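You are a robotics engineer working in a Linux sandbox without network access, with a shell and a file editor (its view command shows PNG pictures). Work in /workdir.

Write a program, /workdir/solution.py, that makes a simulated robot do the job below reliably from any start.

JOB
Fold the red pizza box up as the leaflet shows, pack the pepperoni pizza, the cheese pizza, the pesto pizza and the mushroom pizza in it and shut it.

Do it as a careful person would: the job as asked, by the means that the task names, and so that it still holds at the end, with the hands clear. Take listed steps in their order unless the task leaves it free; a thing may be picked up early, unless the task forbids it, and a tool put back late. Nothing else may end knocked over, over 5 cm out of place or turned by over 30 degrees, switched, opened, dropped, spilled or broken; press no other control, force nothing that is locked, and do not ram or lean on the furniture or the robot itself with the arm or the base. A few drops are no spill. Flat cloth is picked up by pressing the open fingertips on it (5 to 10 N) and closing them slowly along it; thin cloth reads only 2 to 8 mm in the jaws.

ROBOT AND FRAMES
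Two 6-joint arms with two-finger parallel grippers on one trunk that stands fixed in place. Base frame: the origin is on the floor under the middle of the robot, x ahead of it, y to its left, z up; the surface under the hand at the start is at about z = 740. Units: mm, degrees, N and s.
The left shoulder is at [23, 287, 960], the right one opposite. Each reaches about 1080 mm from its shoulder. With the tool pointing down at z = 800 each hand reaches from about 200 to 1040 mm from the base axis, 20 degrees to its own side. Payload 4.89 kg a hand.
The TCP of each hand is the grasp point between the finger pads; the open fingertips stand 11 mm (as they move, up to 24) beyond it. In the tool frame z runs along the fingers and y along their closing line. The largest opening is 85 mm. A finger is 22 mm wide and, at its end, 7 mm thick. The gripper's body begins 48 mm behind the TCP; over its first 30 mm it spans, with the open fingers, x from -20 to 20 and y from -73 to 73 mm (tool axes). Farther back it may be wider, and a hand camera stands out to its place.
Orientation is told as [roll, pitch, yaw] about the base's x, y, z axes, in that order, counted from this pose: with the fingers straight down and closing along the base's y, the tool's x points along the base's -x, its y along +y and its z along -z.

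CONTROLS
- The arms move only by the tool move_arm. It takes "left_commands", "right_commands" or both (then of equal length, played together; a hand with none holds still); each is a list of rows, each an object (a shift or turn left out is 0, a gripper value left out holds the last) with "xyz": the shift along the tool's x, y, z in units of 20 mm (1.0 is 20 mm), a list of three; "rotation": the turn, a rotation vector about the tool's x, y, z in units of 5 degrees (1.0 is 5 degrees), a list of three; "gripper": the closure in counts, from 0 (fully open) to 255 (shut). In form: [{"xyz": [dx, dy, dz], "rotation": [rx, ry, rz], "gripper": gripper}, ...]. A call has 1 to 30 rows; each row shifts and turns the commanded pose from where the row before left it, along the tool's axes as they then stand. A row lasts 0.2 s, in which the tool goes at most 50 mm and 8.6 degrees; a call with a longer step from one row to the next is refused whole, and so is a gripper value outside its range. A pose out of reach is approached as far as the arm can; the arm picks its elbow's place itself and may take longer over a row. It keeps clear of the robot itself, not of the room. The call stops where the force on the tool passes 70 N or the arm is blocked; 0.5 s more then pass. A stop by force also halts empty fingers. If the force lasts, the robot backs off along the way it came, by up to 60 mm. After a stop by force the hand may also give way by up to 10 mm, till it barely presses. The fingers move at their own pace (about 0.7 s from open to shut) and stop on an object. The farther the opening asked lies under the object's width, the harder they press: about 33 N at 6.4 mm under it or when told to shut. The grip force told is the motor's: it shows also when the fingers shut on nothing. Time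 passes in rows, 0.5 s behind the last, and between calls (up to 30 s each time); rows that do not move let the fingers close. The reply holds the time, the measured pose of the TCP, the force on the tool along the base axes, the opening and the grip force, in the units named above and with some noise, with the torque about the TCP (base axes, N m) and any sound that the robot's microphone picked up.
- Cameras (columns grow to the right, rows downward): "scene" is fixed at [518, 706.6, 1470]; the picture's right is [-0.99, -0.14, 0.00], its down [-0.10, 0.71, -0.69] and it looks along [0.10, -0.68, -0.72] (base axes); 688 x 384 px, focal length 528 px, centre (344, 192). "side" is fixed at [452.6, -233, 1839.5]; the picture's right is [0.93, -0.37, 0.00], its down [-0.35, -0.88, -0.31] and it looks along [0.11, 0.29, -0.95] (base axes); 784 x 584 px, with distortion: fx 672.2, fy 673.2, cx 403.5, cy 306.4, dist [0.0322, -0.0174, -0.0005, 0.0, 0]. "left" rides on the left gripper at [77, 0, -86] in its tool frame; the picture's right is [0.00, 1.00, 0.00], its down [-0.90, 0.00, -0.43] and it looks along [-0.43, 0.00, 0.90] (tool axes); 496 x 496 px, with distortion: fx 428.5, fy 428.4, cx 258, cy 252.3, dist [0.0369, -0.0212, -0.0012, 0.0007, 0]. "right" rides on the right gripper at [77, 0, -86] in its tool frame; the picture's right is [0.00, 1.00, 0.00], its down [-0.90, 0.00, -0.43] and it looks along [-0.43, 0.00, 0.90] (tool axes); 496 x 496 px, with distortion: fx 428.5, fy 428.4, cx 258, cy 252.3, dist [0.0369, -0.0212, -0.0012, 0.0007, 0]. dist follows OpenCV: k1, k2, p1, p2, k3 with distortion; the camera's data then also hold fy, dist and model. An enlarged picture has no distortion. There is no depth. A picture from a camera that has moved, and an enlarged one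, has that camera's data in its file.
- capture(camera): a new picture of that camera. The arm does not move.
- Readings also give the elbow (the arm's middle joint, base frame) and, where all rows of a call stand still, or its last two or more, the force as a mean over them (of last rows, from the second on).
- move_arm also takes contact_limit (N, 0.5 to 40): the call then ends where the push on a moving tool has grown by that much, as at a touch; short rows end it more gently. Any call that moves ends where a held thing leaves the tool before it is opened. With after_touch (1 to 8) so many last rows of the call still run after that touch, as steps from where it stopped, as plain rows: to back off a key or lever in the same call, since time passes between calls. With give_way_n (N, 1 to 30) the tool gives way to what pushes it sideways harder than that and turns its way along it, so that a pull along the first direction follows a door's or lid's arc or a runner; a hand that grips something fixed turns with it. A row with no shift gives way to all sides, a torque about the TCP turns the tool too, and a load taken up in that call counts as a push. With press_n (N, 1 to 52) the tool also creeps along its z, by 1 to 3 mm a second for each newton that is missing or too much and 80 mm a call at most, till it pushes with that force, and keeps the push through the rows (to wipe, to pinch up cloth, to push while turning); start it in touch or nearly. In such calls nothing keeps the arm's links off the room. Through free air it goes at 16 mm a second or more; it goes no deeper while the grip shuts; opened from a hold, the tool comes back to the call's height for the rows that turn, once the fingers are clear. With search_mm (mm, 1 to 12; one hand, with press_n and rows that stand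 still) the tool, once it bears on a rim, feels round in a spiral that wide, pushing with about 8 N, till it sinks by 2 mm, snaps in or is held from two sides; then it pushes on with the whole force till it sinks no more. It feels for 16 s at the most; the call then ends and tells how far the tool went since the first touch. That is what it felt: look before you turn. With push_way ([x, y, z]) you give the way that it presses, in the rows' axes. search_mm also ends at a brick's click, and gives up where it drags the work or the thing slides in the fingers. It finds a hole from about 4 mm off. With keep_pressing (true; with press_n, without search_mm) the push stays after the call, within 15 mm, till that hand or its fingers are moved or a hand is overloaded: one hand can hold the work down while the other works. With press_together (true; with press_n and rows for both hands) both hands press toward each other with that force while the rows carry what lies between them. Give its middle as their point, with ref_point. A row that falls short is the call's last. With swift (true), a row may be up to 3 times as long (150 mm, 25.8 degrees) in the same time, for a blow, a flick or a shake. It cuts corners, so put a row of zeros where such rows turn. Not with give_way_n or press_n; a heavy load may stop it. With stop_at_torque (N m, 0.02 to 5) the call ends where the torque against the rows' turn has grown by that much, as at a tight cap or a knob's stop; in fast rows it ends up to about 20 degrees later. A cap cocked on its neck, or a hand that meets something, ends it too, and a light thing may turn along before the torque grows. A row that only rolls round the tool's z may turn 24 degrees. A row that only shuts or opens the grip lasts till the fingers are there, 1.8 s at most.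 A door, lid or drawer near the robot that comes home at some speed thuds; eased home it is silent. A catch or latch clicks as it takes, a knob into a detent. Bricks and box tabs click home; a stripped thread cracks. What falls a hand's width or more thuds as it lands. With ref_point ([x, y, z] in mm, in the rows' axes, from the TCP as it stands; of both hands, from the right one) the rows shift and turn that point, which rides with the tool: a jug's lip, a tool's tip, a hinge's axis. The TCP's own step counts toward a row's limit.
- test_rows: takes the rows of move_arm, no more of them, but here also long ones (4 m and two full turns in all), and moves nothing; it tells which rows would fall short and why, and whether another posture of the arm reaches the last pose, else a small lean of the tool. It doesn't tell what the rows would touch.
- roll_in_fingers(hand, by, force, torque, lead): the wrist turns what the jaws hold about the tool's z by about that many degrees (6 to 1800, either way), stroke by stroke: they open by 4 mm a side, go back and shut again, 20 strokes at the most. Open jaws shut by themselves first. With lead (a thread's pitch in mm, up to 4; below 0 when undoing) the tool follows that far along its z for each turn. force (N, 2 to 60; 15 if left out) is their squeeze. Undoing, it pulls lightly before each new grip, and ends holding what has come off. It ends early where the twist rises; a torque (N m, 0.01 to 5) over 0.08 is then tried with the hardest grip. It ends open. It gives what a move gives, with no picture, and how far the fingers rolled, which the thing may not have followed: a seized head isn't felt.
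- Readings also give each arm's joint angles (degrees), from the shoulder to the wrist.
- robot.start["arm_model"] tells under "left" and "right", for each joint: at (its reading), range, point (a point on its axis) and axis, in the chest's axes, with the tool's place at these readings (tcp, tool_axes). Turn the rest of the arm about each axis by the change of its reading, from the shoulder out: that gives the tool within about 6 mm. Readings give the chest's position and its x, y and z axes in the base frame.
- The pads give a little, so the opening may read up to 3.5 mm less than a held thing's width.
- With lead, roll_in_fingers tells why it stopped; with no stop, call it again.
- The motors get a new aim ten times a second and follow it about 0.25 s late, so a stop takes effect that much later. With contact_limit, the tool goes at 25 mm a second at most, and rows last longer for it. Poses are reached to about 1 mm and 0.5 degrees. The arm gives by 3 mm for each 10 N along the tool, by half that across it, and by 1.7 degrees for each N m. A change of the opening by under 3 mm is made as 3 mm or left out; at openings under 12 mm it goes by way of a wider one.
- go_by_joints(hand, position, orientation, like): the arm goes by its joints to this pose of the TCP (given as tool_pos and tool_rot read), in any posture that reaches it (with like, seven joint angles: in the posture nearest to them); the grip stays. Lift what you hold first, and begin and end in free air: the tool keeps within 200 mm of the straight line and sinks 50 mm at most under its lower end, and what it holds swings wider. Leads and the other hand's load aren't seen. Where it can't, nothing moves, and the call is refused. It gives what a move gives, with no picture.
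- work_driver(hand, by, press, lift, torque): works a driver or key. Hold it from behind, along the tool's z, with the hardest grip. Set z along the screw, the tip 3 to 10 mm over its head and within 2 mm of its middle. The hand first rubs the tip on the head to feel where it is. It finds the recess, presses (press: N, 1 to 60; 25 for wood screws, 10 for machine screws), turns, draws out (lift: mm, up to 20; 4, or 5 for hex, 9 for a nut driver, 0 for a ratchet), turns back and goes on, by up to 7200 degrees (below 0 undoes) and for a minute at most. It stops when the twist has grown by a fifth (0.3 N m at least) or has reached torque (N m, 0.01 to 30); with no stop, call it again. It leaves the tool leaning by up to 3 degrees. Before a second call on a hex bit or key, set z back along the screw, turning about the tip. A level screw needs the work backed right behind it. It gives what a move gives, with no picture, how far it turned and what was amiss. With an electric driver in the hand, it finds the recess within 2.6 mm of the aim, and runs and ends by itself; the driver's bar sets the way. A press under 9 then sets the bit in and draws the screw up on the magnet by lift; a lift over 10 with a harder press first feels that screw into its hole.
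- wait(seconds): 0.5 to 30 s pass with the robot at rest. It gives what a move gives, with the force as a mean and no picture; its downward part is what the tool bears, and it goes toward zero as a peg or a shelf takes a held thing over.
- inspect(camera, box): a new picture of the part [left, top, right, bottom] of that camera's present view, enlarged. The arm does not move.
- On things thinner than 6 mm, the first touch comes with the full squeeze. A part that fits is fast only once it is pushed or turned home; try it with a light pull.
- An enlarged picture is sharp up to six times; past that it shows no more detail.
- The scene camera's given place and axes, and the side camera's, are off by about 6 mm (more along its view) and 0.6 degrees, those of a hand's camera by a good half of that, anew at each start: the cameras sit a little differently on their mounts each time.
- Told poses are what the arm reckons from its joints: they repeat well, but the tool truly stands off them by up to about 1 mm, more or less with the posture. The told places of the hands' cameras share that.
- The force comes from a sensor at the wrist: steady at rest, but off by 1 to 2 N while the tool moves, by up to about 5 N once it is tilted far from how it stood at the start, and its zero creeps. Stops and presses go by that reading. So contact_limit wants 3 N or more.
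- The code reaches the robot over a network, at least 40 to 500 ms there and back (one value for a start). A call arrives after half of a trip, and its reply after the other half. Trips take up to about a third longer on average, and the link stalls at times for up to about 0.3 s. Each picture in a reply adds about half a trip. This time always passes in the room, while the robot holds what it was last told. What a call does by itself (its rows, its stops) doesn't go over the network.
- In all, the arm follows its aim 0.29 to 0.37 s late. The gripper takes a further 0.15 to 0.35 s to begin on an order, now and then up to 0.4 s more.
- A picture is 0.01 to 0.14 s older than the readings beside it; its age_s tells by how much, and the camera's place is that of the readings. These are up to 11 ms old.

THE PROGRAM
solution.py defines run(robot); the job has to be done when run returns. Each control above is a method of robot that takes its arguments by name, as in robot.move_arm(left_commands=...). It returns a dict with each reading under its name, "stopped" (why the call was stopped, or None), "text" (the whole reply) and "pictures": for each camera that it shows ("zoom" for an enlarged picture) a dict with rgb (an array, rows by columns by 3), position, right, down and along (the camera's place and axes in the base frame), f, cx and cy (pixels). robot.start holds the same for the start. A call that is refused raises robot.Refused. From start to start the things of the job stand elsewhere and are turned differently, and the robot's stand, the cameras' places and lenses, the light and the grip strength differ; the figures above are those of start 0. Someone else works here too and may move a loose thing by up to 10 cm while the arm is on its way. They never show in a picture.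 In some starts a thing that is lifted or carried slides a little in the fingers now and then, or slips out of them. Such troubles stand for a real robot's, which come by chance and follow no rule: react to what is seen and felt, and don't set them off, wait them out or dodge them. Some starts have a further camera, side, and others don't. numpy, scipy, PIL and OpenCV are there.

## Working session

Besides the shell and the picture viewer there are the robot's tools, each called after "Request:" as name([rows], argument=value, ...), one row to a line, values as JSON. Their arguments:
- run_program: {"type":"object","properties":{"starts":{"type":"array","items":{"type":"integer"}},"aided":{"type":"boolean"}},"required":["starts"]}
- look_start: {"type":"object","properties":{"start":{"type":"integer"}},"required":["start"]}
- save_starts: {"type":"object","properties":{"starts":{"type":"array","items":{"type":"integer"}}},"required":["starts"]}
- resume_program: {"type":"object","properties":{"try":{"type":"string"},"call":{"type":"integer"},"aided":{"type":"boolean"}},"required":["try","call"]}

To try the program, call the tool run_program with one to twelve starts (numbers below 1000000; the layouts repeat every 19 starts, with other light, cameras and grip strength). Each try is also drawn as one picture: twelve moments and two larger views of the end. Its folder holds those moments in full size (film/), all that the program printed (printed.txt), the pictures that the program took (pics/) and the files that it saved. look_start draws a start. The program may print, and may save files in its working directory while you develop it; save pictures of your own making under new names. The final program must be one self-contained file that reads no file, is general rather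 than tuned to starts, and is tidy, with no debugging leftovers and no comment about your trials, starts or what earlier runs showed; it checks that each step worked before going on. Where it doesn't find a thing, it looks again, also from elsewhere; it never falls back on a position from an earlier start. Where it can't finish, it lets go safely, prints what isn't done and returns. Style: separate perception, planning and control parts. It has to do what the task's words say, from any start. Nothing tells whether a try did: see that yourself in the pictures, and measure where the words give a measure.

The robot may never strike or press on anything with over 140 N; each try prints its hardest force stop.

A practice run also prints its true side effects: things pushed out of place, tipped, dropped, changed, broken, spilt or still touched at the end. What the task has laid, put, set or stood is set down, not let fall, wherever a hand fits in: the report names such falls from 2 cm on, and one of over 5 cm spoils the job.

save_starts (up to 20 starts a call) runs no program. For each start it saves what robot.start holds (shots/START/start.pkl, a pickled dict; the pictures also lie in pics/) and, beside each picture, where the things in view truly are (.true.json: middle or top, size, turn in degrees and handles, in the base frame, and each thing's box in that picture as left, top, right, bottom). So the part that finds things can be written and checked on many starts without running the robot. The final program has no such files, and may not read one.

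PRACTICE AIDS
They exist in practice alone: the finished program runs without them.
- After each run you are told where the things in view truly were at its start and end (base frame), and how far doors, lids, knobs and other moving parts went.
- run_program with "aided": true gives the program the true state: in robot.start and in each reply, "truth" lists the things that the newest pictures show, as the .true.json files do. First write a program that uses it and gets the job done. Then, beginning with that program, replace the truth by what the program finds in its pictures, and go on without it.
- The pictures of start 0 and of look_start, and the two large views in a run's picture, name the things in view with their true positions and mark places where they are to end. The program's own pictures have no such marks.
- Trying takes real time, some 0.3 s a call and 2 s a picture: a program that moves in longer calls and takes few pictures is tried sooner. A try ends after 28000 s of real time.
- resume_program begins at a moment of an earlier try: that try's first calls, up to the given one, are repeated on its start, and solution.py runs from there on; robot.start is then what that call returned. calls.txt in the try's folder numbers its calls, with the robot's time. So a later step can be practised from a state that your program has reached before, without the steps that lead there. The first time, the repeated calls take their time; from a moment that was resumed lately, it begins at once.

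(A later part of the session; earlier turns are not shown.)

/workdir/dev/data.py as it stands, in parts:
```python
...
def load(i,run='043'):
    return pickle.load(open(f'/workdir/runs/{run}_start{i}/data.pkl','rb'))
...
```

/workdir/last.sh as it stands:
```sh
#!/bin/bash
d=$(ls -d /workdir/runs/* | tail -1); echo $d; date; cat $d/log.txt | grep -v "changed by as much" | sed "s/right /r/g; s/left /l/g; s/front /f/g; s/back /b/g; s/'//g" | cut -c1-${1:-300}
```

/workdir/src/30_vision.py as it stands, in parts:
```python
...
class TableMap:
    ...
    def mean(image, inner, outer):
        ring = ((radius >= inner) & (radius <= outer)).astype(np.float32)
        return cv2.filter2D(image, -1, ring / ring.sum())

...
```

```bash
cd /workdir && ./last.sh 220 | head -70; cat dev/m2.py
```

```text
/workdir/runs/047_start0
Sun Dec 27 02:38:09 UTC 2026
STEP 0 laying the box ready call 0 t 0.0 [496.4  99.7 740. ] -105.3
 FIT learn_seat err [ 0.3 -1. ] 0.1  sp [0.1 0.1 0. ] [117, 138, 208, 150, 135, 189] [-0.4  1.3  1.5 -0.   0.2 -0.4]
   17 slide l [-125.4  148.    58.2] [-0.5  0.1 -0.1] 0.0  box [-0.2  1. ] -0.0
   18 slide r [ 104.1 -154.8   58.4] [-1.1 -0.2  0.3] 0.0  box [-0.3  1. ] -0.1
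 FIT slide err [ 0.8 -0.4] 0.4  sp [0.2 0.2 0.1] [40] 
   20 slide l [-125.5  147.8   10. ] [-1.  -0.   0.2] 0.0 r [ 104.3 -154.9   10. ] [-1.2 -0.1  0.4] 0.0  box [-0.3  1. ] -0.1
   21 touch l [-125.6  148.3   -0.4] [-0.8  0.1  2.2] 0.0  box [-0.3  1. ] -0.1
   # stopped in row 1 (rhand): the force on the tool passed its limit at 70 N (the readings are from after the stop); the commanded pose is now the measured one
   22 touch r [ 103.7 -154.5    0. ] [-0.6 -0.2  0.9] 0.0  box [-0.3  1. ] -0.1
   23 slide l [-105.8  137.9   -0.4] [-3.2  0.8  5. ] 0.0 r [  92.5 -143.9   -0.1] [ 2.4 -2.8  6.4] 0.0  box [-0.3  1. ] -0.1
   26 slide l [-110.3  138.3   -0.4] [3.3 3.1 6.4] 0.0 r [  89.6 -143.3    0.2] [-1.6 -0.5  3.4] 0.0  box [-3.4 48.2] 104.7
   27 slide l [-121.   142.1    1.8] [ 0.2 -0.2  0.1] 0.0 r [  94.9 -148.1    2.4] [-0.3  1.1  0.6] 0.0  box [2.8 0.4] -0.5
   28 slide l [-121.1  141.9  148. ] [-0.8  0.1  0.7] 0.0 r [  94.7 -148.8  148.7] [-0.7  0.1  0.9] 0.0  box [2.8 0.4] -0.5
 FIT learn_seat err [0.1 1. ] -0.1  sp [0.1 0.1 0. ] [129, 142, 213, 150, 147, 178] [ 0.9  2.  -3.9 -0.2 -0.5  0.2]
 FIT learn_seat err [-0.6 -0. ] -0.1  sp [0.1 0.1 0. ] [129, 141, 237, 143, 135, 172] [ 0.  -0.3  1.1 -0.2  0.1 -0.4]
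STEP 1 folding the sides call 54 t 120.9 [542.8  90.4 740. ] -0.5
   56 touch r [ -0.  -19.1   9.3] [-0.5 -0.   1.3] 0.0  box [1.  0.2] 0.1
 FIT look err [-1.  -0.5] -0.1  sp [0.1 0.2 0. ] [178] 
   62 lift l [137.8 -10.8   8. ] [ 0.3  0.  -0.1] 0.0  box [1.  0.5] 0.1
   63 touch l [138.1 -10.4  -0.4] [-1.6 -0.2  3.1] 0.0  box [1.  0.5] 0.1
   64 lift l [133.3 -10.9  -0.1] [ 8.6 -1.1  1.4] 0.0  box [1.  0.5] 0.1
   65 lift l [117.9 -10.5  24.6] [20.7 -0.5 11.2] 0.0 {rs: 48} box [-0.6  0.5] 0.3
   66 lift l [123.3 -11.3  37.7] [ 0.7  0.7 -1.6] 0.0 {rs: 21} box [-0.6  0.5] 0.3
   68 fold_sides l [65.6 43.5 20.9] [ 3.7 -0.  13.8] 0.0 {rbe: -26, rs: 146, rfe: -26} box [-0.6  0.5] 0.3
   70 fold_sides l [120.7  42.3 100.3] [-1.2 -0.3  0.1] 0.0 {rbe: -15, rs: 87, rfe: -15} box [-0.6  0.7] 0.4
 FIT look err [-0.8 -0.6] -0.1 {rs: (91.2, 87.4)} sp [0.1 0.2 0.  0.3] [158] 
   73 lift l [-140.4  -11.2    7.6] [-0.3  0.3 -0.1] 0.0  box [0.8 0.6] 0.1
   74 touch l [-140.   -11.2   -0.1] [-0.2 -0.   1.1] 0.0  box [0.8 0.6] 0.1
   75 lift l [-133.1  -10.3   -0.3] [-3.  -0.5  4.4] 0.0  box [0.8 0.6] 0.1
   76 lift l [-119.1  -10.    23.3] [-21.7  -2.1  13.3] 0.0 {ls: 46} box [2.6 0.4] -0.1
   77 lift l [-123.3  -10.5   37. ] [-1.6 -1.3  1.8] 0.0 {ls: 19} box [2.6 0.4] -0.1
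   79 fold_sides l [-65.7  45.7  14.2] [-0.5  0.   0.5] 0.0  box [2.6 0.4] -0.1
   81 fold_sides l [-123.4   45.   100. ] [-0.9 -0.7  1. ] 0.0  box [2.6 0.4] -0.1
 FIT look err [-0.7 -0.3] -0.2 {rs: (91.1, 87.4), ls: (19.3, 20.0)} sp [0.1 0.2 0.  0.3 3.5] [155] 
   84 lift l [-141.    -9.7    7.7] [ 0.  -0.6  0.4] 0.0  box [0.7 0.3] 0.2
   85 touch l [-140.4   -9.8   -0.3] [0.  0.2 0.4] 0.0  box [0.7 0.3] 0.2
   86 lift l [-132.8   -9.5   -0.2] [-1.5  0.1  2.4] 0.0  box [0.7 0.3] 0.2
   87 lift l [-110.6   -9.1   19.1] [-6.7 -3.3 -0.7] 0.0 {ls: 53} box [0.7 0.3] 0.2
   88 lift l [-119.8   -9.5   37.2] [-1.6 -1.6  1. ] 0.0 {ls: 24} box [0.7 0.3] 0.2
   89 lift l [-137.8   -8.9    7.5] [ 0.2 -0.1  0.5] 0.0  box [0.7 0.3] 0.2
   90 touch l [-138.    -9.3   -0.3] [-0.8  0.2  1. ] 0.0  box [0.7 0.3] 0.2
   91 lift l [-130.1   -9.9   -0.3] [-4.4  0.5  4.3] 0.0  box [0.7 0.3] 0.2
   92 lift l [-108.1   -9.2   17.4] [-7.2 -2.  -0.9] 0.0 {ls: 54} box [0.7 0.3] 0.2
   93 lift l [-118.4  -10.    37.8] [-2.3 -1.4  0.9] 0.0 {ls: 27} box [0.7 0.3] 0.2
   94 lift l [-136.4  -10.2    8.3] [ 0.1 -0.2  0.2] 0.0  box [0.7 0.3] 0.2
   95 touch l [-135.5  -10.4   -0.2] [-0.7  0.1 -0.1] 0.0  box [0.7 0.3] 0.2
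   96 lift l [-129.3  -10.4   -0.3] [-2.8  0.1  3.6] 0.0  box [0.7 0.3] 0.2
   97 lift l [-107.6   -9.9   15.7] [-6.  -1.1  0.2] 0.0 {ls: 54} box [0.9 0.3] -0.0
   98 lift l [-118.1  -10.9   37.4] [-1.8 -1.5  0.7] 0.0 {ls: 28} box [0.9 0.3] -0.0
   99 lift l [-136.2  -10.9    7.2] [ 0.2 -0.2  0.2] 0.0  box [0.9 0.3] -0.0
   100 fold_sides l [-65.6  43.9  19.9] [-10.6   0.9  18. ] 0.0 {lbe: -28, ls: 147, lfe: -28} box [0.9 0.5] -0.0
   102 fold_sides l [-122.5   43.    99.1] [-0.7  1.2  0.4] 0.0 {lbe: -26, ls: 90, lfe: -26} box [1.1 0.5] -0.2
 FIT look err [-0.7 -0.7] 0.1 {rs: (90.9, 87.3), ls: (93.6, 89.9)} sp [0.3 0.2 0.1 0.5 1.1] [112] 
STEP 2 folding the bears call 104 t 279.9 [543.8  90.8 740. ] -0.7
def backlift(b,h='left',N=10,r=95,A=42):
    c=(-11,0,24)
    lean=lambda a: np.clip((r*cs(a)[1]-1)*1.8,0,35)
    P=lambda x,a: b.at((x,86.7+r*cs(a)[0],r*cs(a)[1]-.5),ry(-lean(a))@R0,c)
    R=R0
    st=lambda t: b.st(t,h,c)
    def X():
        p,Q=b.pose(h); return (b.B.T@(p+Q@c-b.C))[0]
    b.go(h,[(*b.at((-113,86.7+r,120),R,c),255),b.at((-113,86.7+r,10),R,c)]); st('free')
    b.go(h,[b.at((-113,86.7+r,-3),R,c)],contact_limit=3); st('touch')
    b.go(h,[P(-109,0),P(-109+N/2.5,0)]+H,step=4); st('near')
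    x=-109+N/2.5
    for a0 in (0,6,12,18,24,30,36,42,48):
        b.go(h,[P(x+a*.15,a) for a in np.arange(a0+3,a0+7,3)]+H); st(a0+6)
    b.take(b.r.wait(seconds=2)); x=X()
    b.go(h,[P(x,44),P(x,34),P(x,26),P(-125,26)]+H); st('off')
def backraise(b,h='left',A=100):
    R=rx(-45)@rz(-90)@R0; c=(-11,0,24)
    P=lambda r,a: b.at((0,88+r*cs(a)[0],r*cs(a)[1]),R,c)
    st=lambda t: b.st(t,h,c)
    b.go(h,[b.at((-150,250,200),R0),P(270,30),P(260,6),P(215,6)]+H); st('under')
    for a0 in (6,30,54):
        b.go(h,[P(215,a) for a in np.arange(a0+6,a0+25,6)]+H); st(a0+24)
    b.go(h,[P(215,a) for a in (84,88)]+H); st(88)
    b.go(h,[P(215,a) for a in (92,96,A)]+H); st(A)
    b.take(b.r.wait(seconds=6)); st('held')
    b.go(h,[P(215,a) for a in np.arange(A,40,-8)]+[P(215,42),P(290,42)]+H); st('off')
def lidframe(psi):
    c,s=cs(psi); e=np.array([0,c,s]); n=np.array([0,-s,c])
    return np.array([0,86.7,1.3])+40.9*e,e,n
def wingpose(b,sx,psi,X,N,s,th,w,ref,tilt=0):
    "ref: (t,c) of the reference point from the tool's middle"
    O,e,n=lidframe(psi); Xh=np.array([sx,0,0.]); ct,st_=cs(th)
    c=ct*Xh+st_*n; t=st_*Xh-ct*n
    R=np.column_stack([np.cross(c,e),-c,-e])
    k=R.T@(ref[0]*t+ref[1]*c)+[0,0,tipz(w)]
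    return (*b.at(O+(77+X)*Xh+N*n+s*e,rx(-tilt)@R,k),gr(w))
def wing1(b,sx,h='left',psi=44,A=100,r=24):
    P=lambda a,s,w,r=r: wingpose(b,sx,psi,r*cs(a)[0],r*cs(a)[1],s,90+a,w,(0,0))
    st=lambda t: b.st(t,h)
    b.go(h,[P(0,230,70),P(0,124,70)]+H); st('in')
    p=P(0,126,3); b.go(h,[(p[0],p[1],255)]+H+H+H); st('shut')
    for a0,a1 in((0,35),(35,70),(70,A)):
        b.go(h,[P(a,126,3)[:2] for a in np.linspace(a0,a1,6)[1:]]+H); st(a1)
    b.take(b.r.wait(seconds=3))
    b.go(h,[P(a,126,3)[:2] for a in np.arange(A,59,-7)]+[P(58,126,24)]+H+H); st('open')
    b.go(h,[P(58,170,24),P(58,190,24,60)]+H); st('out')
def wing2(b,sx,h='left',psi=44,d=27,u=9,W=12):
    s=128;T=8
    P=lambda X,N,th,w,psi=psi,s=s: wingpose(b,sx,psi,X,N,s,th,w,(-11,-w/2),T)
    st=lambda t: b.st(t,h)
    b.go(h,[P(30,-20,40,72,s=190),P(30,-20,40,72),P(-d,-20,40,72)]+H); st('in')
    ps=psi+5
    b.go(h,[P(-d,-1.3,40,72,ps)]+H); st('carry')
    for a in (55,70,85,100,115,130):
        c,s_=cs(a); D=np.array([31*c+1.3*s_+d,31*s_-1.3*c+1.3]); L=np.linalg.norm(D)
        w=np.sqrt(L*L-u*u); th=min(90,np.degrees(np.arctan2(D[1],D[0])+np.arcsin(u/L)))
        b.go(h,[P(-d,-1.3,th,w,ps)]+H+H); st((a,round(th),round(w)))
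    for w in (20,16,W):
        b.go(h,[P(-d,-1.3,90,w,ps)]+H+H); st(w)
    b.take(b.r.wait(seconds=8)); st('held')
    b.go(h,[P(-d,-1.3,90,w,ps) for w in (20,30,40,50)]+H+[P(-d,-10,90,66),P(40,-10,90,66),P(40,-10,90,66,s=200)]+H); st('out')
def flappose(b,psi,S,N,th,w,side):
    O,e,n=lidframe(psi); ct,st_=cs(th)
    c=ct*e+st_*n; t=st_*e-ct*n
    R=np.column_stack([np.cross(c,t),-c,-t])
    k=R.T@(side*w/2*c)+[0,0,tipz(w)]
    return (*b.at(O+(163+S)*e+N*n,R,k),gr(w))
def flap1(b,h='left',psi=43,A=100,r=9):
    P=lambda a,w,r=r,up=0: flappose(b,psi-8*a/90+up,r*cs(a)[0],r*cs(a)[1],90+a,w,0)
    st=lambda t: b.st(t,h)
    b.go(h,[P(0,70,70),P(0,70)]+H); st('in')
    p=P(0,3); b.go(h,[(p[0],p[1],255)]+H+H+H); st('shut')
    for a0,a1 in((0,35),(35,70),(70,A)):
        b.go(h,[P(a,3)[:2] for a in np.linspace(a0,a1,6)[1:]]+H); st(a1)
    b.take(b.r.wait(seconds=3))
    b.go(h,[P(a,3,up=(A-a)*.3)[:2] for a in np.arange(A,58,-7)]+[P(56,3,up=14)[:2],P(56,3,up=5)[:2],P(56,30,up=5)]+H+H); st('open')
    b.go(h,[P(56,30,80,5)]+H); st('out')
def flap2(b,h='left',psi=43,d=38,u=13,W=13):
    P=lambda S,N,th,w,psi: flappose(b,psi,S,N,th,w,-1)
    st=lambda t: b.st(t,h)
    b.go(h,[P(70,-20,85,80,psi),P(-d,-20,85,80,psi)]+H); st('in')
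    ps=84
    b.go(h,[P(-d,-1.3,max(36,85-1.2*(q-psi)),80,q) for q in np.linspace(psi,ps,8)]+H); st('carry')
    for a in (56,70,85,100,115,130,142):
        c,s_=cs(a); D=np.array([32*c+1.3*s_+d,32*s_-1.3*c+1.3]); L=np.linalg.norm(D)
        th=min(90,np.degrees(np.arctan2(D[1],D[0])+np.arcsin(u/L))); w=D@cs(th)
        b.go(h,[P(-d,-1.3,th,w,ps)]+H+H); st((a,round(th),round(w)))
    for w in (17,W):
        b.go(h,[P(-d,-1.3,90,w,ps)]+H+H); st(w)
    b.take(b.r.wait(seconds=8)); st('held')
    b.go(h,[P(-d,-1.3,90,w,ps) for w in (20,30,40,50)]+H+[P(-d,-1.3,90,66,q) for q in np.linspace(ps,psi,7)]+[P(-d,-12,90,66,psi),P(50,-12,90,66,psi)]+H); st('out')

def drag(b,dx,dyaw,h='right'):
    p,R=b.at((0,-83,22),R0)
    b.go(h,[(p+[0,0,120],R,gr(40)),(p,R)]+H+[(None,None,255)]+H+H+H)
    Q=rz(dyaw); q=b.C+dx+Q@(p-b.C)
    b.go(h,[(q,Q@R,255,15)]+H+[(None,None,gr(40))]+H+H+[(q+[0,0,120],None)])
def fronthold(b,h='right',F=15):
    R=rx(18)@rz(90)@R0
    k=np.array([0,0,24.])
    P=lambda y,z: b.at((0,y,z),R,k)
    b.go(h,[(*P(-110,110),255),P(-87.8,52)]+H); F0[h]=b.force(h)
    b.go(h,[P(-87.8,35)],contact_limit=4); b.st('touch',h,k)
    b.go(h,[(b.cmd[h][0]-give(b,h)@[0,0,F-3],None)]+H+H); b.st('load',h,k)
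    Q=b.cmd[h][1]; b.go(h,H+H,press_n=F,keep_pressing=True,push_way=(Q.T@[0,0,-1.]).tolist()); b.st('kept',h,k)
def shut(b,h='left',s=148):
    R=rx(-45)@rz(-90)@R0
    def P(psi,off=1.3):
        c,s_=cs(psi); e=np.array([0,c,s_]); n=np.array([0,-s_,c])
        O=np.array([0,86.7,1.3])+40.9*(e if psi<90 else np.array([0,0,1.]))
        k=np.array([0,0,24.]); k[0]=11*np.clip((R.T@n)[0]*5,-1,1)
        return b.at(O+s*e-off*n,R,k)
    st=lambda t: b.st(t,h)
    p=P(34); b.go(h,[(p[0]+b.B@[0,60,60],R,255),p]+H); st('in')
    for a0,a1 in((34,90),(90,120),(120,135),(135,150),(150,162),(162,168),(168,174),(174,178),(178,180),(180,182)):
        r=b.go(h,[P(a) for a in np.linspace(a0,a1,int((a1-a0)/5)+2)[1:]]+H); st(a1)
    b.take(b.r.wait(seconds=8)); st('held')
    for a in (178,172,160,145,130):
        b.go(h,[P(a)]+H); st(a)
def pack(b,name,spot,h='right',W=49):
    c=np.array(b.truth[name]['centre'],float); c[2]=747.5
    R=b.B@rz(45)@R0
    T=lambda p,w: np.array(p)+[0,0,tipz(w)]
    b.go(h,[(T(c+[0,0,90],66),R,gr(68)),(T(c,52),R)]+H); log('down',b.force(h))
    for w in (56,W):
        r=b.go(h,[(None,None,gr(w))]+H+H); log(w,r[h+'_grip_width'],r[h+'_grasp_force'],b.force(h))
    q=b.C+b.B@np.array([spot[0],spot[1],5.1])
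    r=b.go(h,[(T(c+[0,0,44],52),R),(T(q+[0,0,46],52),R),(T(q+[0,0,4],52),R)]+H); log('over',r[h+'_grip_width'],r[h+'_grasp_force'],b.force(h),b.truth[name]['centre'])
    r=b.go(h,[(T(q-[0,0,3],52),R)],contact_limit=3); log(b.pose(h)[0]-T(q,52))
    b.go(h,[(None,None,gr(64))]+H+H+[(T(q+[0,0,90],52),R)])

def close(b):
    h='left'; R=rx(-45)@rz(-90)@R0
    def P(psi,s,off=1.3):
        c,s_=cs(psi); e=np.array([0,c,s_]); n=np.array([0,-s_,c])
        O=np.array([0,86.7,1.3])+40.9*(e if psi<90 else np.array([0,0,1.]))
        k=np.array([0,0,24.]); k[0]=11*np.clip((R.T@n)[0]*5,-1,1)
        return b.at(O+s*e-off*n,R,k)
    st=lambda t: b.st(t,h)
    p=P(34,148); b.go(h,[(p[0]+b.B@[0,60,60],R,255),p]+H); st('in')
    S=lambda a: np.interp(a,[95,145],[148,85])
    for a0,a1 in((34,90),(90,120),(120,150)):
        r=b.go(h,[P(a,S(a)) for a in np.linspace(a0,a1,int((a1-a0)/5)+2)[1:]]+H); st(a1)
    h='right'; b.sync(h)
    b.go(h,[(b.cmd[h][0]+[0,0,12],None,255,5)]); b.sync(h)
    O=np.array([0,86.7,42.2])
    ax=lambda f:(np.array([0,-cs(f)[0],cs(f)[1]]),np.array([0,-cs(f)[1],-cs(f)[0]]))
    def U(f,s,w,t=8,up=0):
        e,n=ax(f); return (*b.at(O+s*e-(1.3+up)*n,rx(t)@R0,(0,w/2,tipz(w))),gr(w))
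    def L(f,a,w=50,r=18,dy=0):
        e,n=ax(f); c,s_=cs(a); u,v=r*c+1.3*s_,r*s_-1.3*c
        t=np.degrees(np.arcsin((v+1.3)/w))-f
        return (*b.at(O+(163+u)*e+v*n+[0,dy,0],rx(t)@R0,(0,-w/2,tipz(w))),gr(w))
    b.go(h,[b.at((0,-135,110),rx(18)@rz(90)@R0),b.at((0,-125,170),rx(18)@rz(90)@R0),U(30,128,85,up=50),U(30,128,85,up=5),U(24,128,85)]+H); st('U')
    Q=rx(-20)@rz(-90)@R0; k=(-11,0,24)
    b.go('left',[P(150,85,30),b.at((0,110,80),Q,k),b.at((0,100,33),Q,k)])
    b.go(h,[U(19,128,85),U(14,128,85)]+H); st('U14')
    b.go('left',[b.at((0,88.3,33),Q,k)]+H,step=5); b.st('stop','left',k)
    b.go(h,[U(14,128,w,5) for w in (75,66,58)]+H+[L(14,56)]+H); st('L')
    kk=(0,-25,tipz(50))
    for a in (70,85,100):
        b.go(h,[L(14,a-7,dy=(a-56)*.1),L(14,a,dy=(a-56)*.13)]+H); b.st(a,h,kk)
    b.cap('left','l1')
    for f in (12,10,8):
        b.go(h,[L(f,100,dy=6)]+H); b.st(f,h,kk)
    b.go(h,[L(8,100,dy=0),L(8,85),U(8,135,64,0)]+H); st('free')
    for f in (5,2,0,-1,-2,-3):
        b.go(h,[U(f,135,64,-6)]+H); b.st(f,h,(0,32,tipz(64)))
    b.take(b.r.wait(seconds=3))
    b.go(h,[U(0,135,64,-6,up=80)]+H); st('up')
    b.go('left',[b.at((0,100,33),Q,k),b.at((0,140,120),Q,k)]); st('up')
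    for i in range(3): b.take(b.r.wait(seconds=20)); st('wait')
```

```bash
cd /workdir/runs/047_start0 && ls && sed -n 18,26p calls.txt | cut -c1-600; grep -n "changed by as much" log.txt | head; cat printed.txt | tail -20; grep -rn "70 N" /workdir/runs/*/log.txt | cut -c1-200 | head
```

```text
calls.txt
film
film.png
log.txt
pics
printed.txt
solution.py
state0.pkl
state1.pkl
state2.pkl
18 40.4 s move_arm
19 40.7 s capture
20 42.7 s move_arm
21 44.4 s move_arm
22 46.0 s move_arm
23 48.6 s move_arm
24 55.6 s move_arm
25 62.6 s move_arm
26 66.4 s move_arm
7:   # stopped in row 1 (left hand): the force on the tool changed by as much as was asked; the commanded pose now lies on the row's line, as far along as the tool got
18:   # stopped in row 1 (right hand): the force on the tool changed by as much as was asked; the commanded pose now lies on the row's line, as far along as the tool got
22:   # stopped in row 1 (left hand): the force on the tool changed by as much as was asked; the commanded pose now lies on the row's line, as far along as the tool got
31:   # stopped in row 1 (left hand): the force on the tool changed by as much as was asked; the commanded pose now lies on the row's line, as far along as the tool got
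40:   # stopped in row 1 (left hand): the force on the tool changed by as much as was asked; the commanded pose now lies on the row's line, as far along as the tool got
46:   # stopped in row 1 (left hand): the force on the tool changed by as much as was asked; the commanded pose now lies on the row's line, as far along as the tool got
52:   # stopped in row 1 (left hand): the force on the tool changed by as much as was asked; the commanded pose now lies on the row's line, as far along as the tool got
Traceback (most recent call last):
  File "solution.py", line 1375, in run
    _main(spy)
    ~~~~~^^^^^
  File "solution.py", line 1293, in run
    step()
    ~~~~^^
  File "solution.py", line 1362, in g
    pickle.dump(({k: v for k, v in vars(self).items() if k not in ('arms', 'box')}, self.box and (self.frame.origin, self.frame.yaw, self.box.bends), {h: tuple(p) for h, p in self.arms.aim.items()}, self.arms.unloaded, NCALL[0]), open('state%d.pkl' % i, 'wb'))
    ~~~~~~~~~~~^^^^^^^^^^^^^^^^^^^^^^^^^^^^^^^^^^^^^^^^^^^^^^^^^^^^^^^^^^^^^^^^^^^^^^^^^^^^^^^^^^^^^^^^^^^^^^^^^^^^^^^^^^^^^^^^^^^^^^^^^^^^^^^^^^^^^^^^^^^^^^^^^^^^^^^^^^^^^^^^^^^^^^^^^^^^^^^^^^^^^^^^^^^^^^^^^^^^^^^^^^^^^^^^^^^^^^^^^^^^^^^^^^^^^^^^^^^^^^^^^^^^^
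_pickle.PicklingError: Can't pickle <class '<run_path>.View'>: import of module '<run_path>' failed
/workdir/runs/047_start0/log.txt:9:   # stopped in row 1 (right hand): the force on the tool passed its limit at 70 N (the readings are from after the stop); the commanded pose is now the measured one
```

```bash
cd /workdir && ls shots; ls shots/0 shots/0/pics; cat dev/data.py; python3 - <<'E'
import json,glob,numpy as np
for s in sorted(glob.glob('shots/*'),key=lambda p:int(p.split('/')[1])):
    T={}
    for f in glob.glob(s+'/pics/*.true.json'):
        d=json.load(open(f))
        for t in (d if isinstance(d,list) else d.get('things',[])): T[t['name']]=t
    tr=[t for n,t in T.items() if 'tray' in n]
    if not tr: print(s,list(T)); continue
    tr=tr[0]; c=np.array(tr['centre'][:2]); a=np.radians(tr['yaw']); R=np.array([[np.cos(a),-np.sin(a)],[np.sin(a),np.cos(a)]])
    b=T['red pizza box']
    print(s,'box',np.round(b['centre'][:2]),round(b['yaw']),'tray',np.round(c),round(tr['yaw']),[(n[:4],np.round((np.array(t['centre'][:2])-c)@R).tolist()) for n,t in T.items() if n.endswith('pizza')], [ (n,np.round(t['centre'][:2]).tolist()) for n,t in T.items() if 'pizza' not in n and 'tray' not in n])
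E
```

```text
0
1
10
11
12
13
14
15
16
17
18
2
3
4
5
6
7
8
9
shots/0:
pics
start.pkl

shots/0/pics:
000_left.json
000_left.png
000_left.true.json
000_right.json
000_right.png
000_right.true.json
000_scene.json
000_scene.png
000_scene.true.json
000_side.json
000_side.png
000_side.true.json
import pickle,glob,numpy as np,sys,types
np.set_printoptions(precision=2,suppress=True,linewidth=200)
def load(i,run='043'):
    return pickle.load(open(f'/workdir/runs/{run}_start{i}/data.pkl','rb'))
S=types.ModuleType('S')
exec(compile('\n\n'.join(open(f).read() for f in sorted(glob.glob('/workdir/src/[1-5]*.py'))),'S','exec'),S.__dict__)
def truth(d):
    tr={}
    for v in [d['start']]+d['views']:
        for t in v['truth']: tr[t['name']]=t
    return tr
def trueframe(tr):
    L={'left side':(-81.5,0),'right side':(81.5,0),'back wall':(0,86.6),'front wall':(0,-86.6),'lid':(0,127.5),'lid flap':(0,290.5),'wall top':(0,-127.5),'inner wall':(0,-134.6)}
    A=[(0,0)];B=[tr['red pizza box']['centre'][:2]]
    for n,p in L.items():
        n='red pizza box '+n
        if n in tr: A.append(p); B.append(tr[n]['pivot'][:2])
    A=np.array(A,float);B=np.array(B,float); a=A-A.mean(0);c=B-B.mean(0)
    y=np.degrees(np.arctan2((a[:,0]*c[:,1]-a[:,1]*c[:,0]).sum(),(a*c).sum()))
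    return S.Frame([*(B-A@S.turn(S.Z,y)[:2,:2].T).mean(0),740],y)
shots/0 box [496. 100.] -105 tray [ 596. -246.] 74 [('pepp', [-44.0, -44.0]), ('chee', [44.0, -44.0]), ('pest', [-44.0, 45.0]), ('mush', [45.0, 44.0])] []
shots/1 ['red pizza box', 'pepperoni pizza', 'red pizza box inside', 'cheese pizza', 'pesto pizza', 'mushroom pizza', 'red pizza box right side', 'red pizza box right back ear', 'red pizza box back wall', 'red pizza box right front ear', 'red pizza box front wall', 'red pizza box right lid wing', 'red pizza box wall top', 'red pizza box left side', 'red pizza box lid', 'red pizza box left back ear']
shots/2 box [475. -31.] -51 tray [ 479. -409.] 18 [('pepp', [-45.0, -43.0]), ('chee', [43.0, -45.0]), ('pest', [-45.0, 44.0]), ('mush', [44.0, 44.0])] []
shots/3 box [708.  80.] -15 tray [ 742. -300.] 124 [('pepp', [-45.0, -43.0]), ('chee', [43.0, -45.0]), ('pest', [-44.0, 44.0]), ('mush', [44.0, 44.0])] []
shots/4 box [659.  80.] -84 tray [ 771. -246.] 42 [('pepp', [-44.0, -43.0]), ('chee', [43.0, -44.0]), ('pest', [-44.0, 44.0]), ('mush', [44.0, 44.0])] []
shots/5 box [417. 113.] -33 tray [ 429. -229.] -86 [('pepp', [-44.0, -44.0]), ('chee', [44.0, -44.0]), ('pest', [-43.0, 44.0]), ('mush', [45.0, 44.0])] []
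shots/6 box [708.  99.] 46 tray [ 727. -321.] 158 [('pepp', [-43.0, -45.0]), ('chee', [45.0, -43.0]), ('pest', [-45.0, 43.0]), ('mush', [43.0, 45.0])] []
shots/7 box [419. 130.] -28 tray [ 543. -185.] -2 [('pepp', [-43.0, -45.0]), ('chee', [45.0, -44.0]), ('pest', [-44.0, 44.0]), ('mush', [45.0, 44.0])] []
shots/8 ['red pizza box', 'pepperoni pizza', 'red pizza box inside', 'cheese pizza', 'pesto pizza', 'mushroom pizza', 'red pizza box left side', 'red pizza box back wall', 'red pizza box front wall', 'red pizza box left back ear', 'red pizza box right side', 'red pizza box left front ear', 'red pizza box wall top', 'red pizza box right back ear', 'red pizza box inner wall', 'red pizza box right front ear']
shots/9 box [433. 140.] -92 tray [ 501. -268.] 83 [('pepp', [-44.0, -44.0]), ('chee', [45.0, -44.0]), ('pest', [-44.0, 44.0]), ('mush', [45.0, 44.0])] []
shots/10 ['red pizza box', 'pepperoni pizza', 'red pizza box inside', 'cheese pizza', 'pesto pizza', 'mushroom pizza', 'red pizza box left side', 'red pizza box back wall', 'red pizza box left back ear', 'red pizza box right side', 'red pizza box front wall', 'red pizza box left front ear', 'red pizza box right back ear', 'red pizza box wall top', 'red pizza box lid', 'red pizza box left lid wing']
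shots/11 box [436.  72.] -39 tray [ 555. -277.] 34 [('pepp', [-44.0, -44.0]), ('chee', [44.0, -43.0]), ('pest', [-44.0, 44.0]), ('mush', [44.0, 44.0])] []
shots/12 ['red pizza box', 'pepperoni pizza', 'red pizza box inside', 'cheese pizza', 'pesto pizza', 'mushroom pizza', 'red pizza box back wall', 'red pizza box left back ear', 'red pizza box lid', 'red pizza box right back ear', 'red pizza box left lid wing', 'red pizza box left side', 'red pizza box right lid wing', 'red pizza box right side', 'red pizza box lid flap', 'red pizza box front wall']
shots/13 ['red pizza box', 'pepperoni pizza', 'red pizza box inside', 'cheese pizza', 'pesto pizza', 'mushroom pizza', 'red pizza box back wall', 'red pizza box right back ear', 'red pizza box lid', 'red pizza box left back ear', 'red pizza box right side', 'red pizza box right lid wing', 'red pizza box left side', 'red pizza box left lid wing', 'red pizza box front wall', 'red pizza box lid flap']
shots/14 box [427.  -2.] -107 tray [ 489. -283.] 1 [('pepp', [-44.0, -44.0]), ('chee', [44.0, -44.0]), ('pest', [-44.0, 44.0]), ('mush', [44.0, 44.0])] []
shots/15 ['red pizza box', 'pepperoni pizza', 'red pizza box inside', 'cheese pizza', 'pesto pizza', 'mushroom pizza', 'red pizza box right side', 'red pizza box back wall', 'red pizza box front wall', 'red pizza box right back ear', 'red pizza box left side', 'red pizza box right front ear', 'red pizza box wall top', 'red pizza box inner wall', 'red pizza box left back ear', 'red pizza box left front ear']
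shots/16 ['red pizza box', 'pepperoni pizza', 'red pizza box inside', 'cheese pizza', 'pesto pizza', 'mushroom pizza', 'red pizza box left side', 'red pizza box left front ear', 'red pizza box left back ear', 'red pizza box front wall', 'red pizza box wall top', 'red pizza box back wall', 'red pizza box inner wall', 'red pizza box right side', 'red pizza box right front ear', 'red pizza box left lid wing']
shots/17 ['red pizza box', 'pepperoni pizza', 'red pizza box inside', 'cheese pizza', 'pesto pizza', 'mushroom pizza', 'red pizza box left back ear', 'red pizza box left lid wing', 'red pizza box back wall', 'red pizza box left side', 'red pizza box lid', 'red pizza box right back ear', 'red pizza box lid flap', 'red pizza box right lid wing', 'red pizza box left front ear', 'red pizza box right side']
shots/18 ['red pizza box', 'pepperoni pizza', 'red pizza box inside', 'cheese pizza', 'pesto pizza', 'mushroom pizza', 'red pizza box left side', 'red pizza box left back ear', 'red pizza box back wall', 'red pizza box front wall', 'red pizza box left front ear', 'red pizza box right side', 'red pizza box wall top', 'red pizza box right back ear', 'red pizza box inner wall', 'red pizza box left lid wing']
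```

```bash
cd /workdir && python3 - <<'E'
import json,glob,numpy as np
for s in sorted(glob.glob('shots/*'),key=lambda p:int(p.split('/')[1])):
    T={}
    for f in glob.glob(s+'/pics/*.true.json'):
        d=json.load(open(f))
        for t in (d if isinstance(d,list) else d.get('things',[])): T[t['name']]=t
    P=np.array([t['centre'] for n,t in T.items() if n.endswith('pizza')]); b=T['red pizza box']
    print(s,'box',np.round(b['centre'][:2]),round(b['yaw']),'pz',P.mean(0).round(),[n for n in T if 'pizza' not in n])
E
ls runs | tail -20; ls runs/043_start3/pics
```

```text
shots/0 box [496. 100.] -105 pz [ 596. -246.  753.] []
shots/1 box [525.  74.] -31 pz [ 582. -228.  753.] []
shots/2 box [475. -31.] -51 pz [ 478. -409.  753.] []
shots/3 box [708.  80.] -15 pz [ 742. -300.  753.] []
shots/4 box [659.  80.] -84 pz [ 771. -246.  753.] []
shots/5 box [417. 113.] -33 pz [ 429. -230.  753.] []
shots/6 box [708.  99.] 46 pz [ 727. -321.  753.] []
shots/7 box [419. 130.] -28 pz [ 544. -186.  753.] []
shots/8 box [462. -62.] -90 pz [ 481. -440.  753.] []
shots/9 box [433. 140.] -92 pz [ 501. -268.  753.] []
shots/10 box [591.  55.] -1 pz [ 671. -245.  753.] []
shots/11 box [436.  72.] -39 pz [ 555. -277.  753.] []
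shots/12 box [542.  33.] -84 pz [ 644. -354.  753.] []
shots/13 box [598.  55.] -18 pz [ 629. -286.  753.] []
shots/14 box [427.  -2.] -107 pz [ 489. -283.  753.] []
shots/15 box [541. -13.] 40 pz [ 533. -344.  753.] []
shots/16 box [653. -82.] -94 pz [ 747. -345.  753.] []
shots/17 box [720. -18.] 30 pz [ 720. -398.  753.] []
shots/18 box [593. -28.] -29 pz [ 668. -347.  753.] []
037_start3
038_start3
039_start3
040_start3
041_start3
042_start3
043_start0
043_start1
043_start2
043_start3
043_start4
043_start5
043_start6
043_start7
043_start8
043_start9
044_start3
045_start0
046_start0
047_start0
000_left.json
000_left.png
000_right.json
000_right.png
000_scene.json
000_scene.png
000_side.json
000_side.png
002_left.json
002_left.png
003_right.json
003_right.png
004_scene.json
004_scene.png
008_left.json
008_left.png
010_left.json
010_left.png
013_left.json
013_left.png
015_left.json
015_left.png
019_right.json
019_right.png
021_right.json
021_right.png
024_right.json
024_right.png
026_right.json
026_right.png
029_right.json
029_right.png
031_right.json
031_right.png
```

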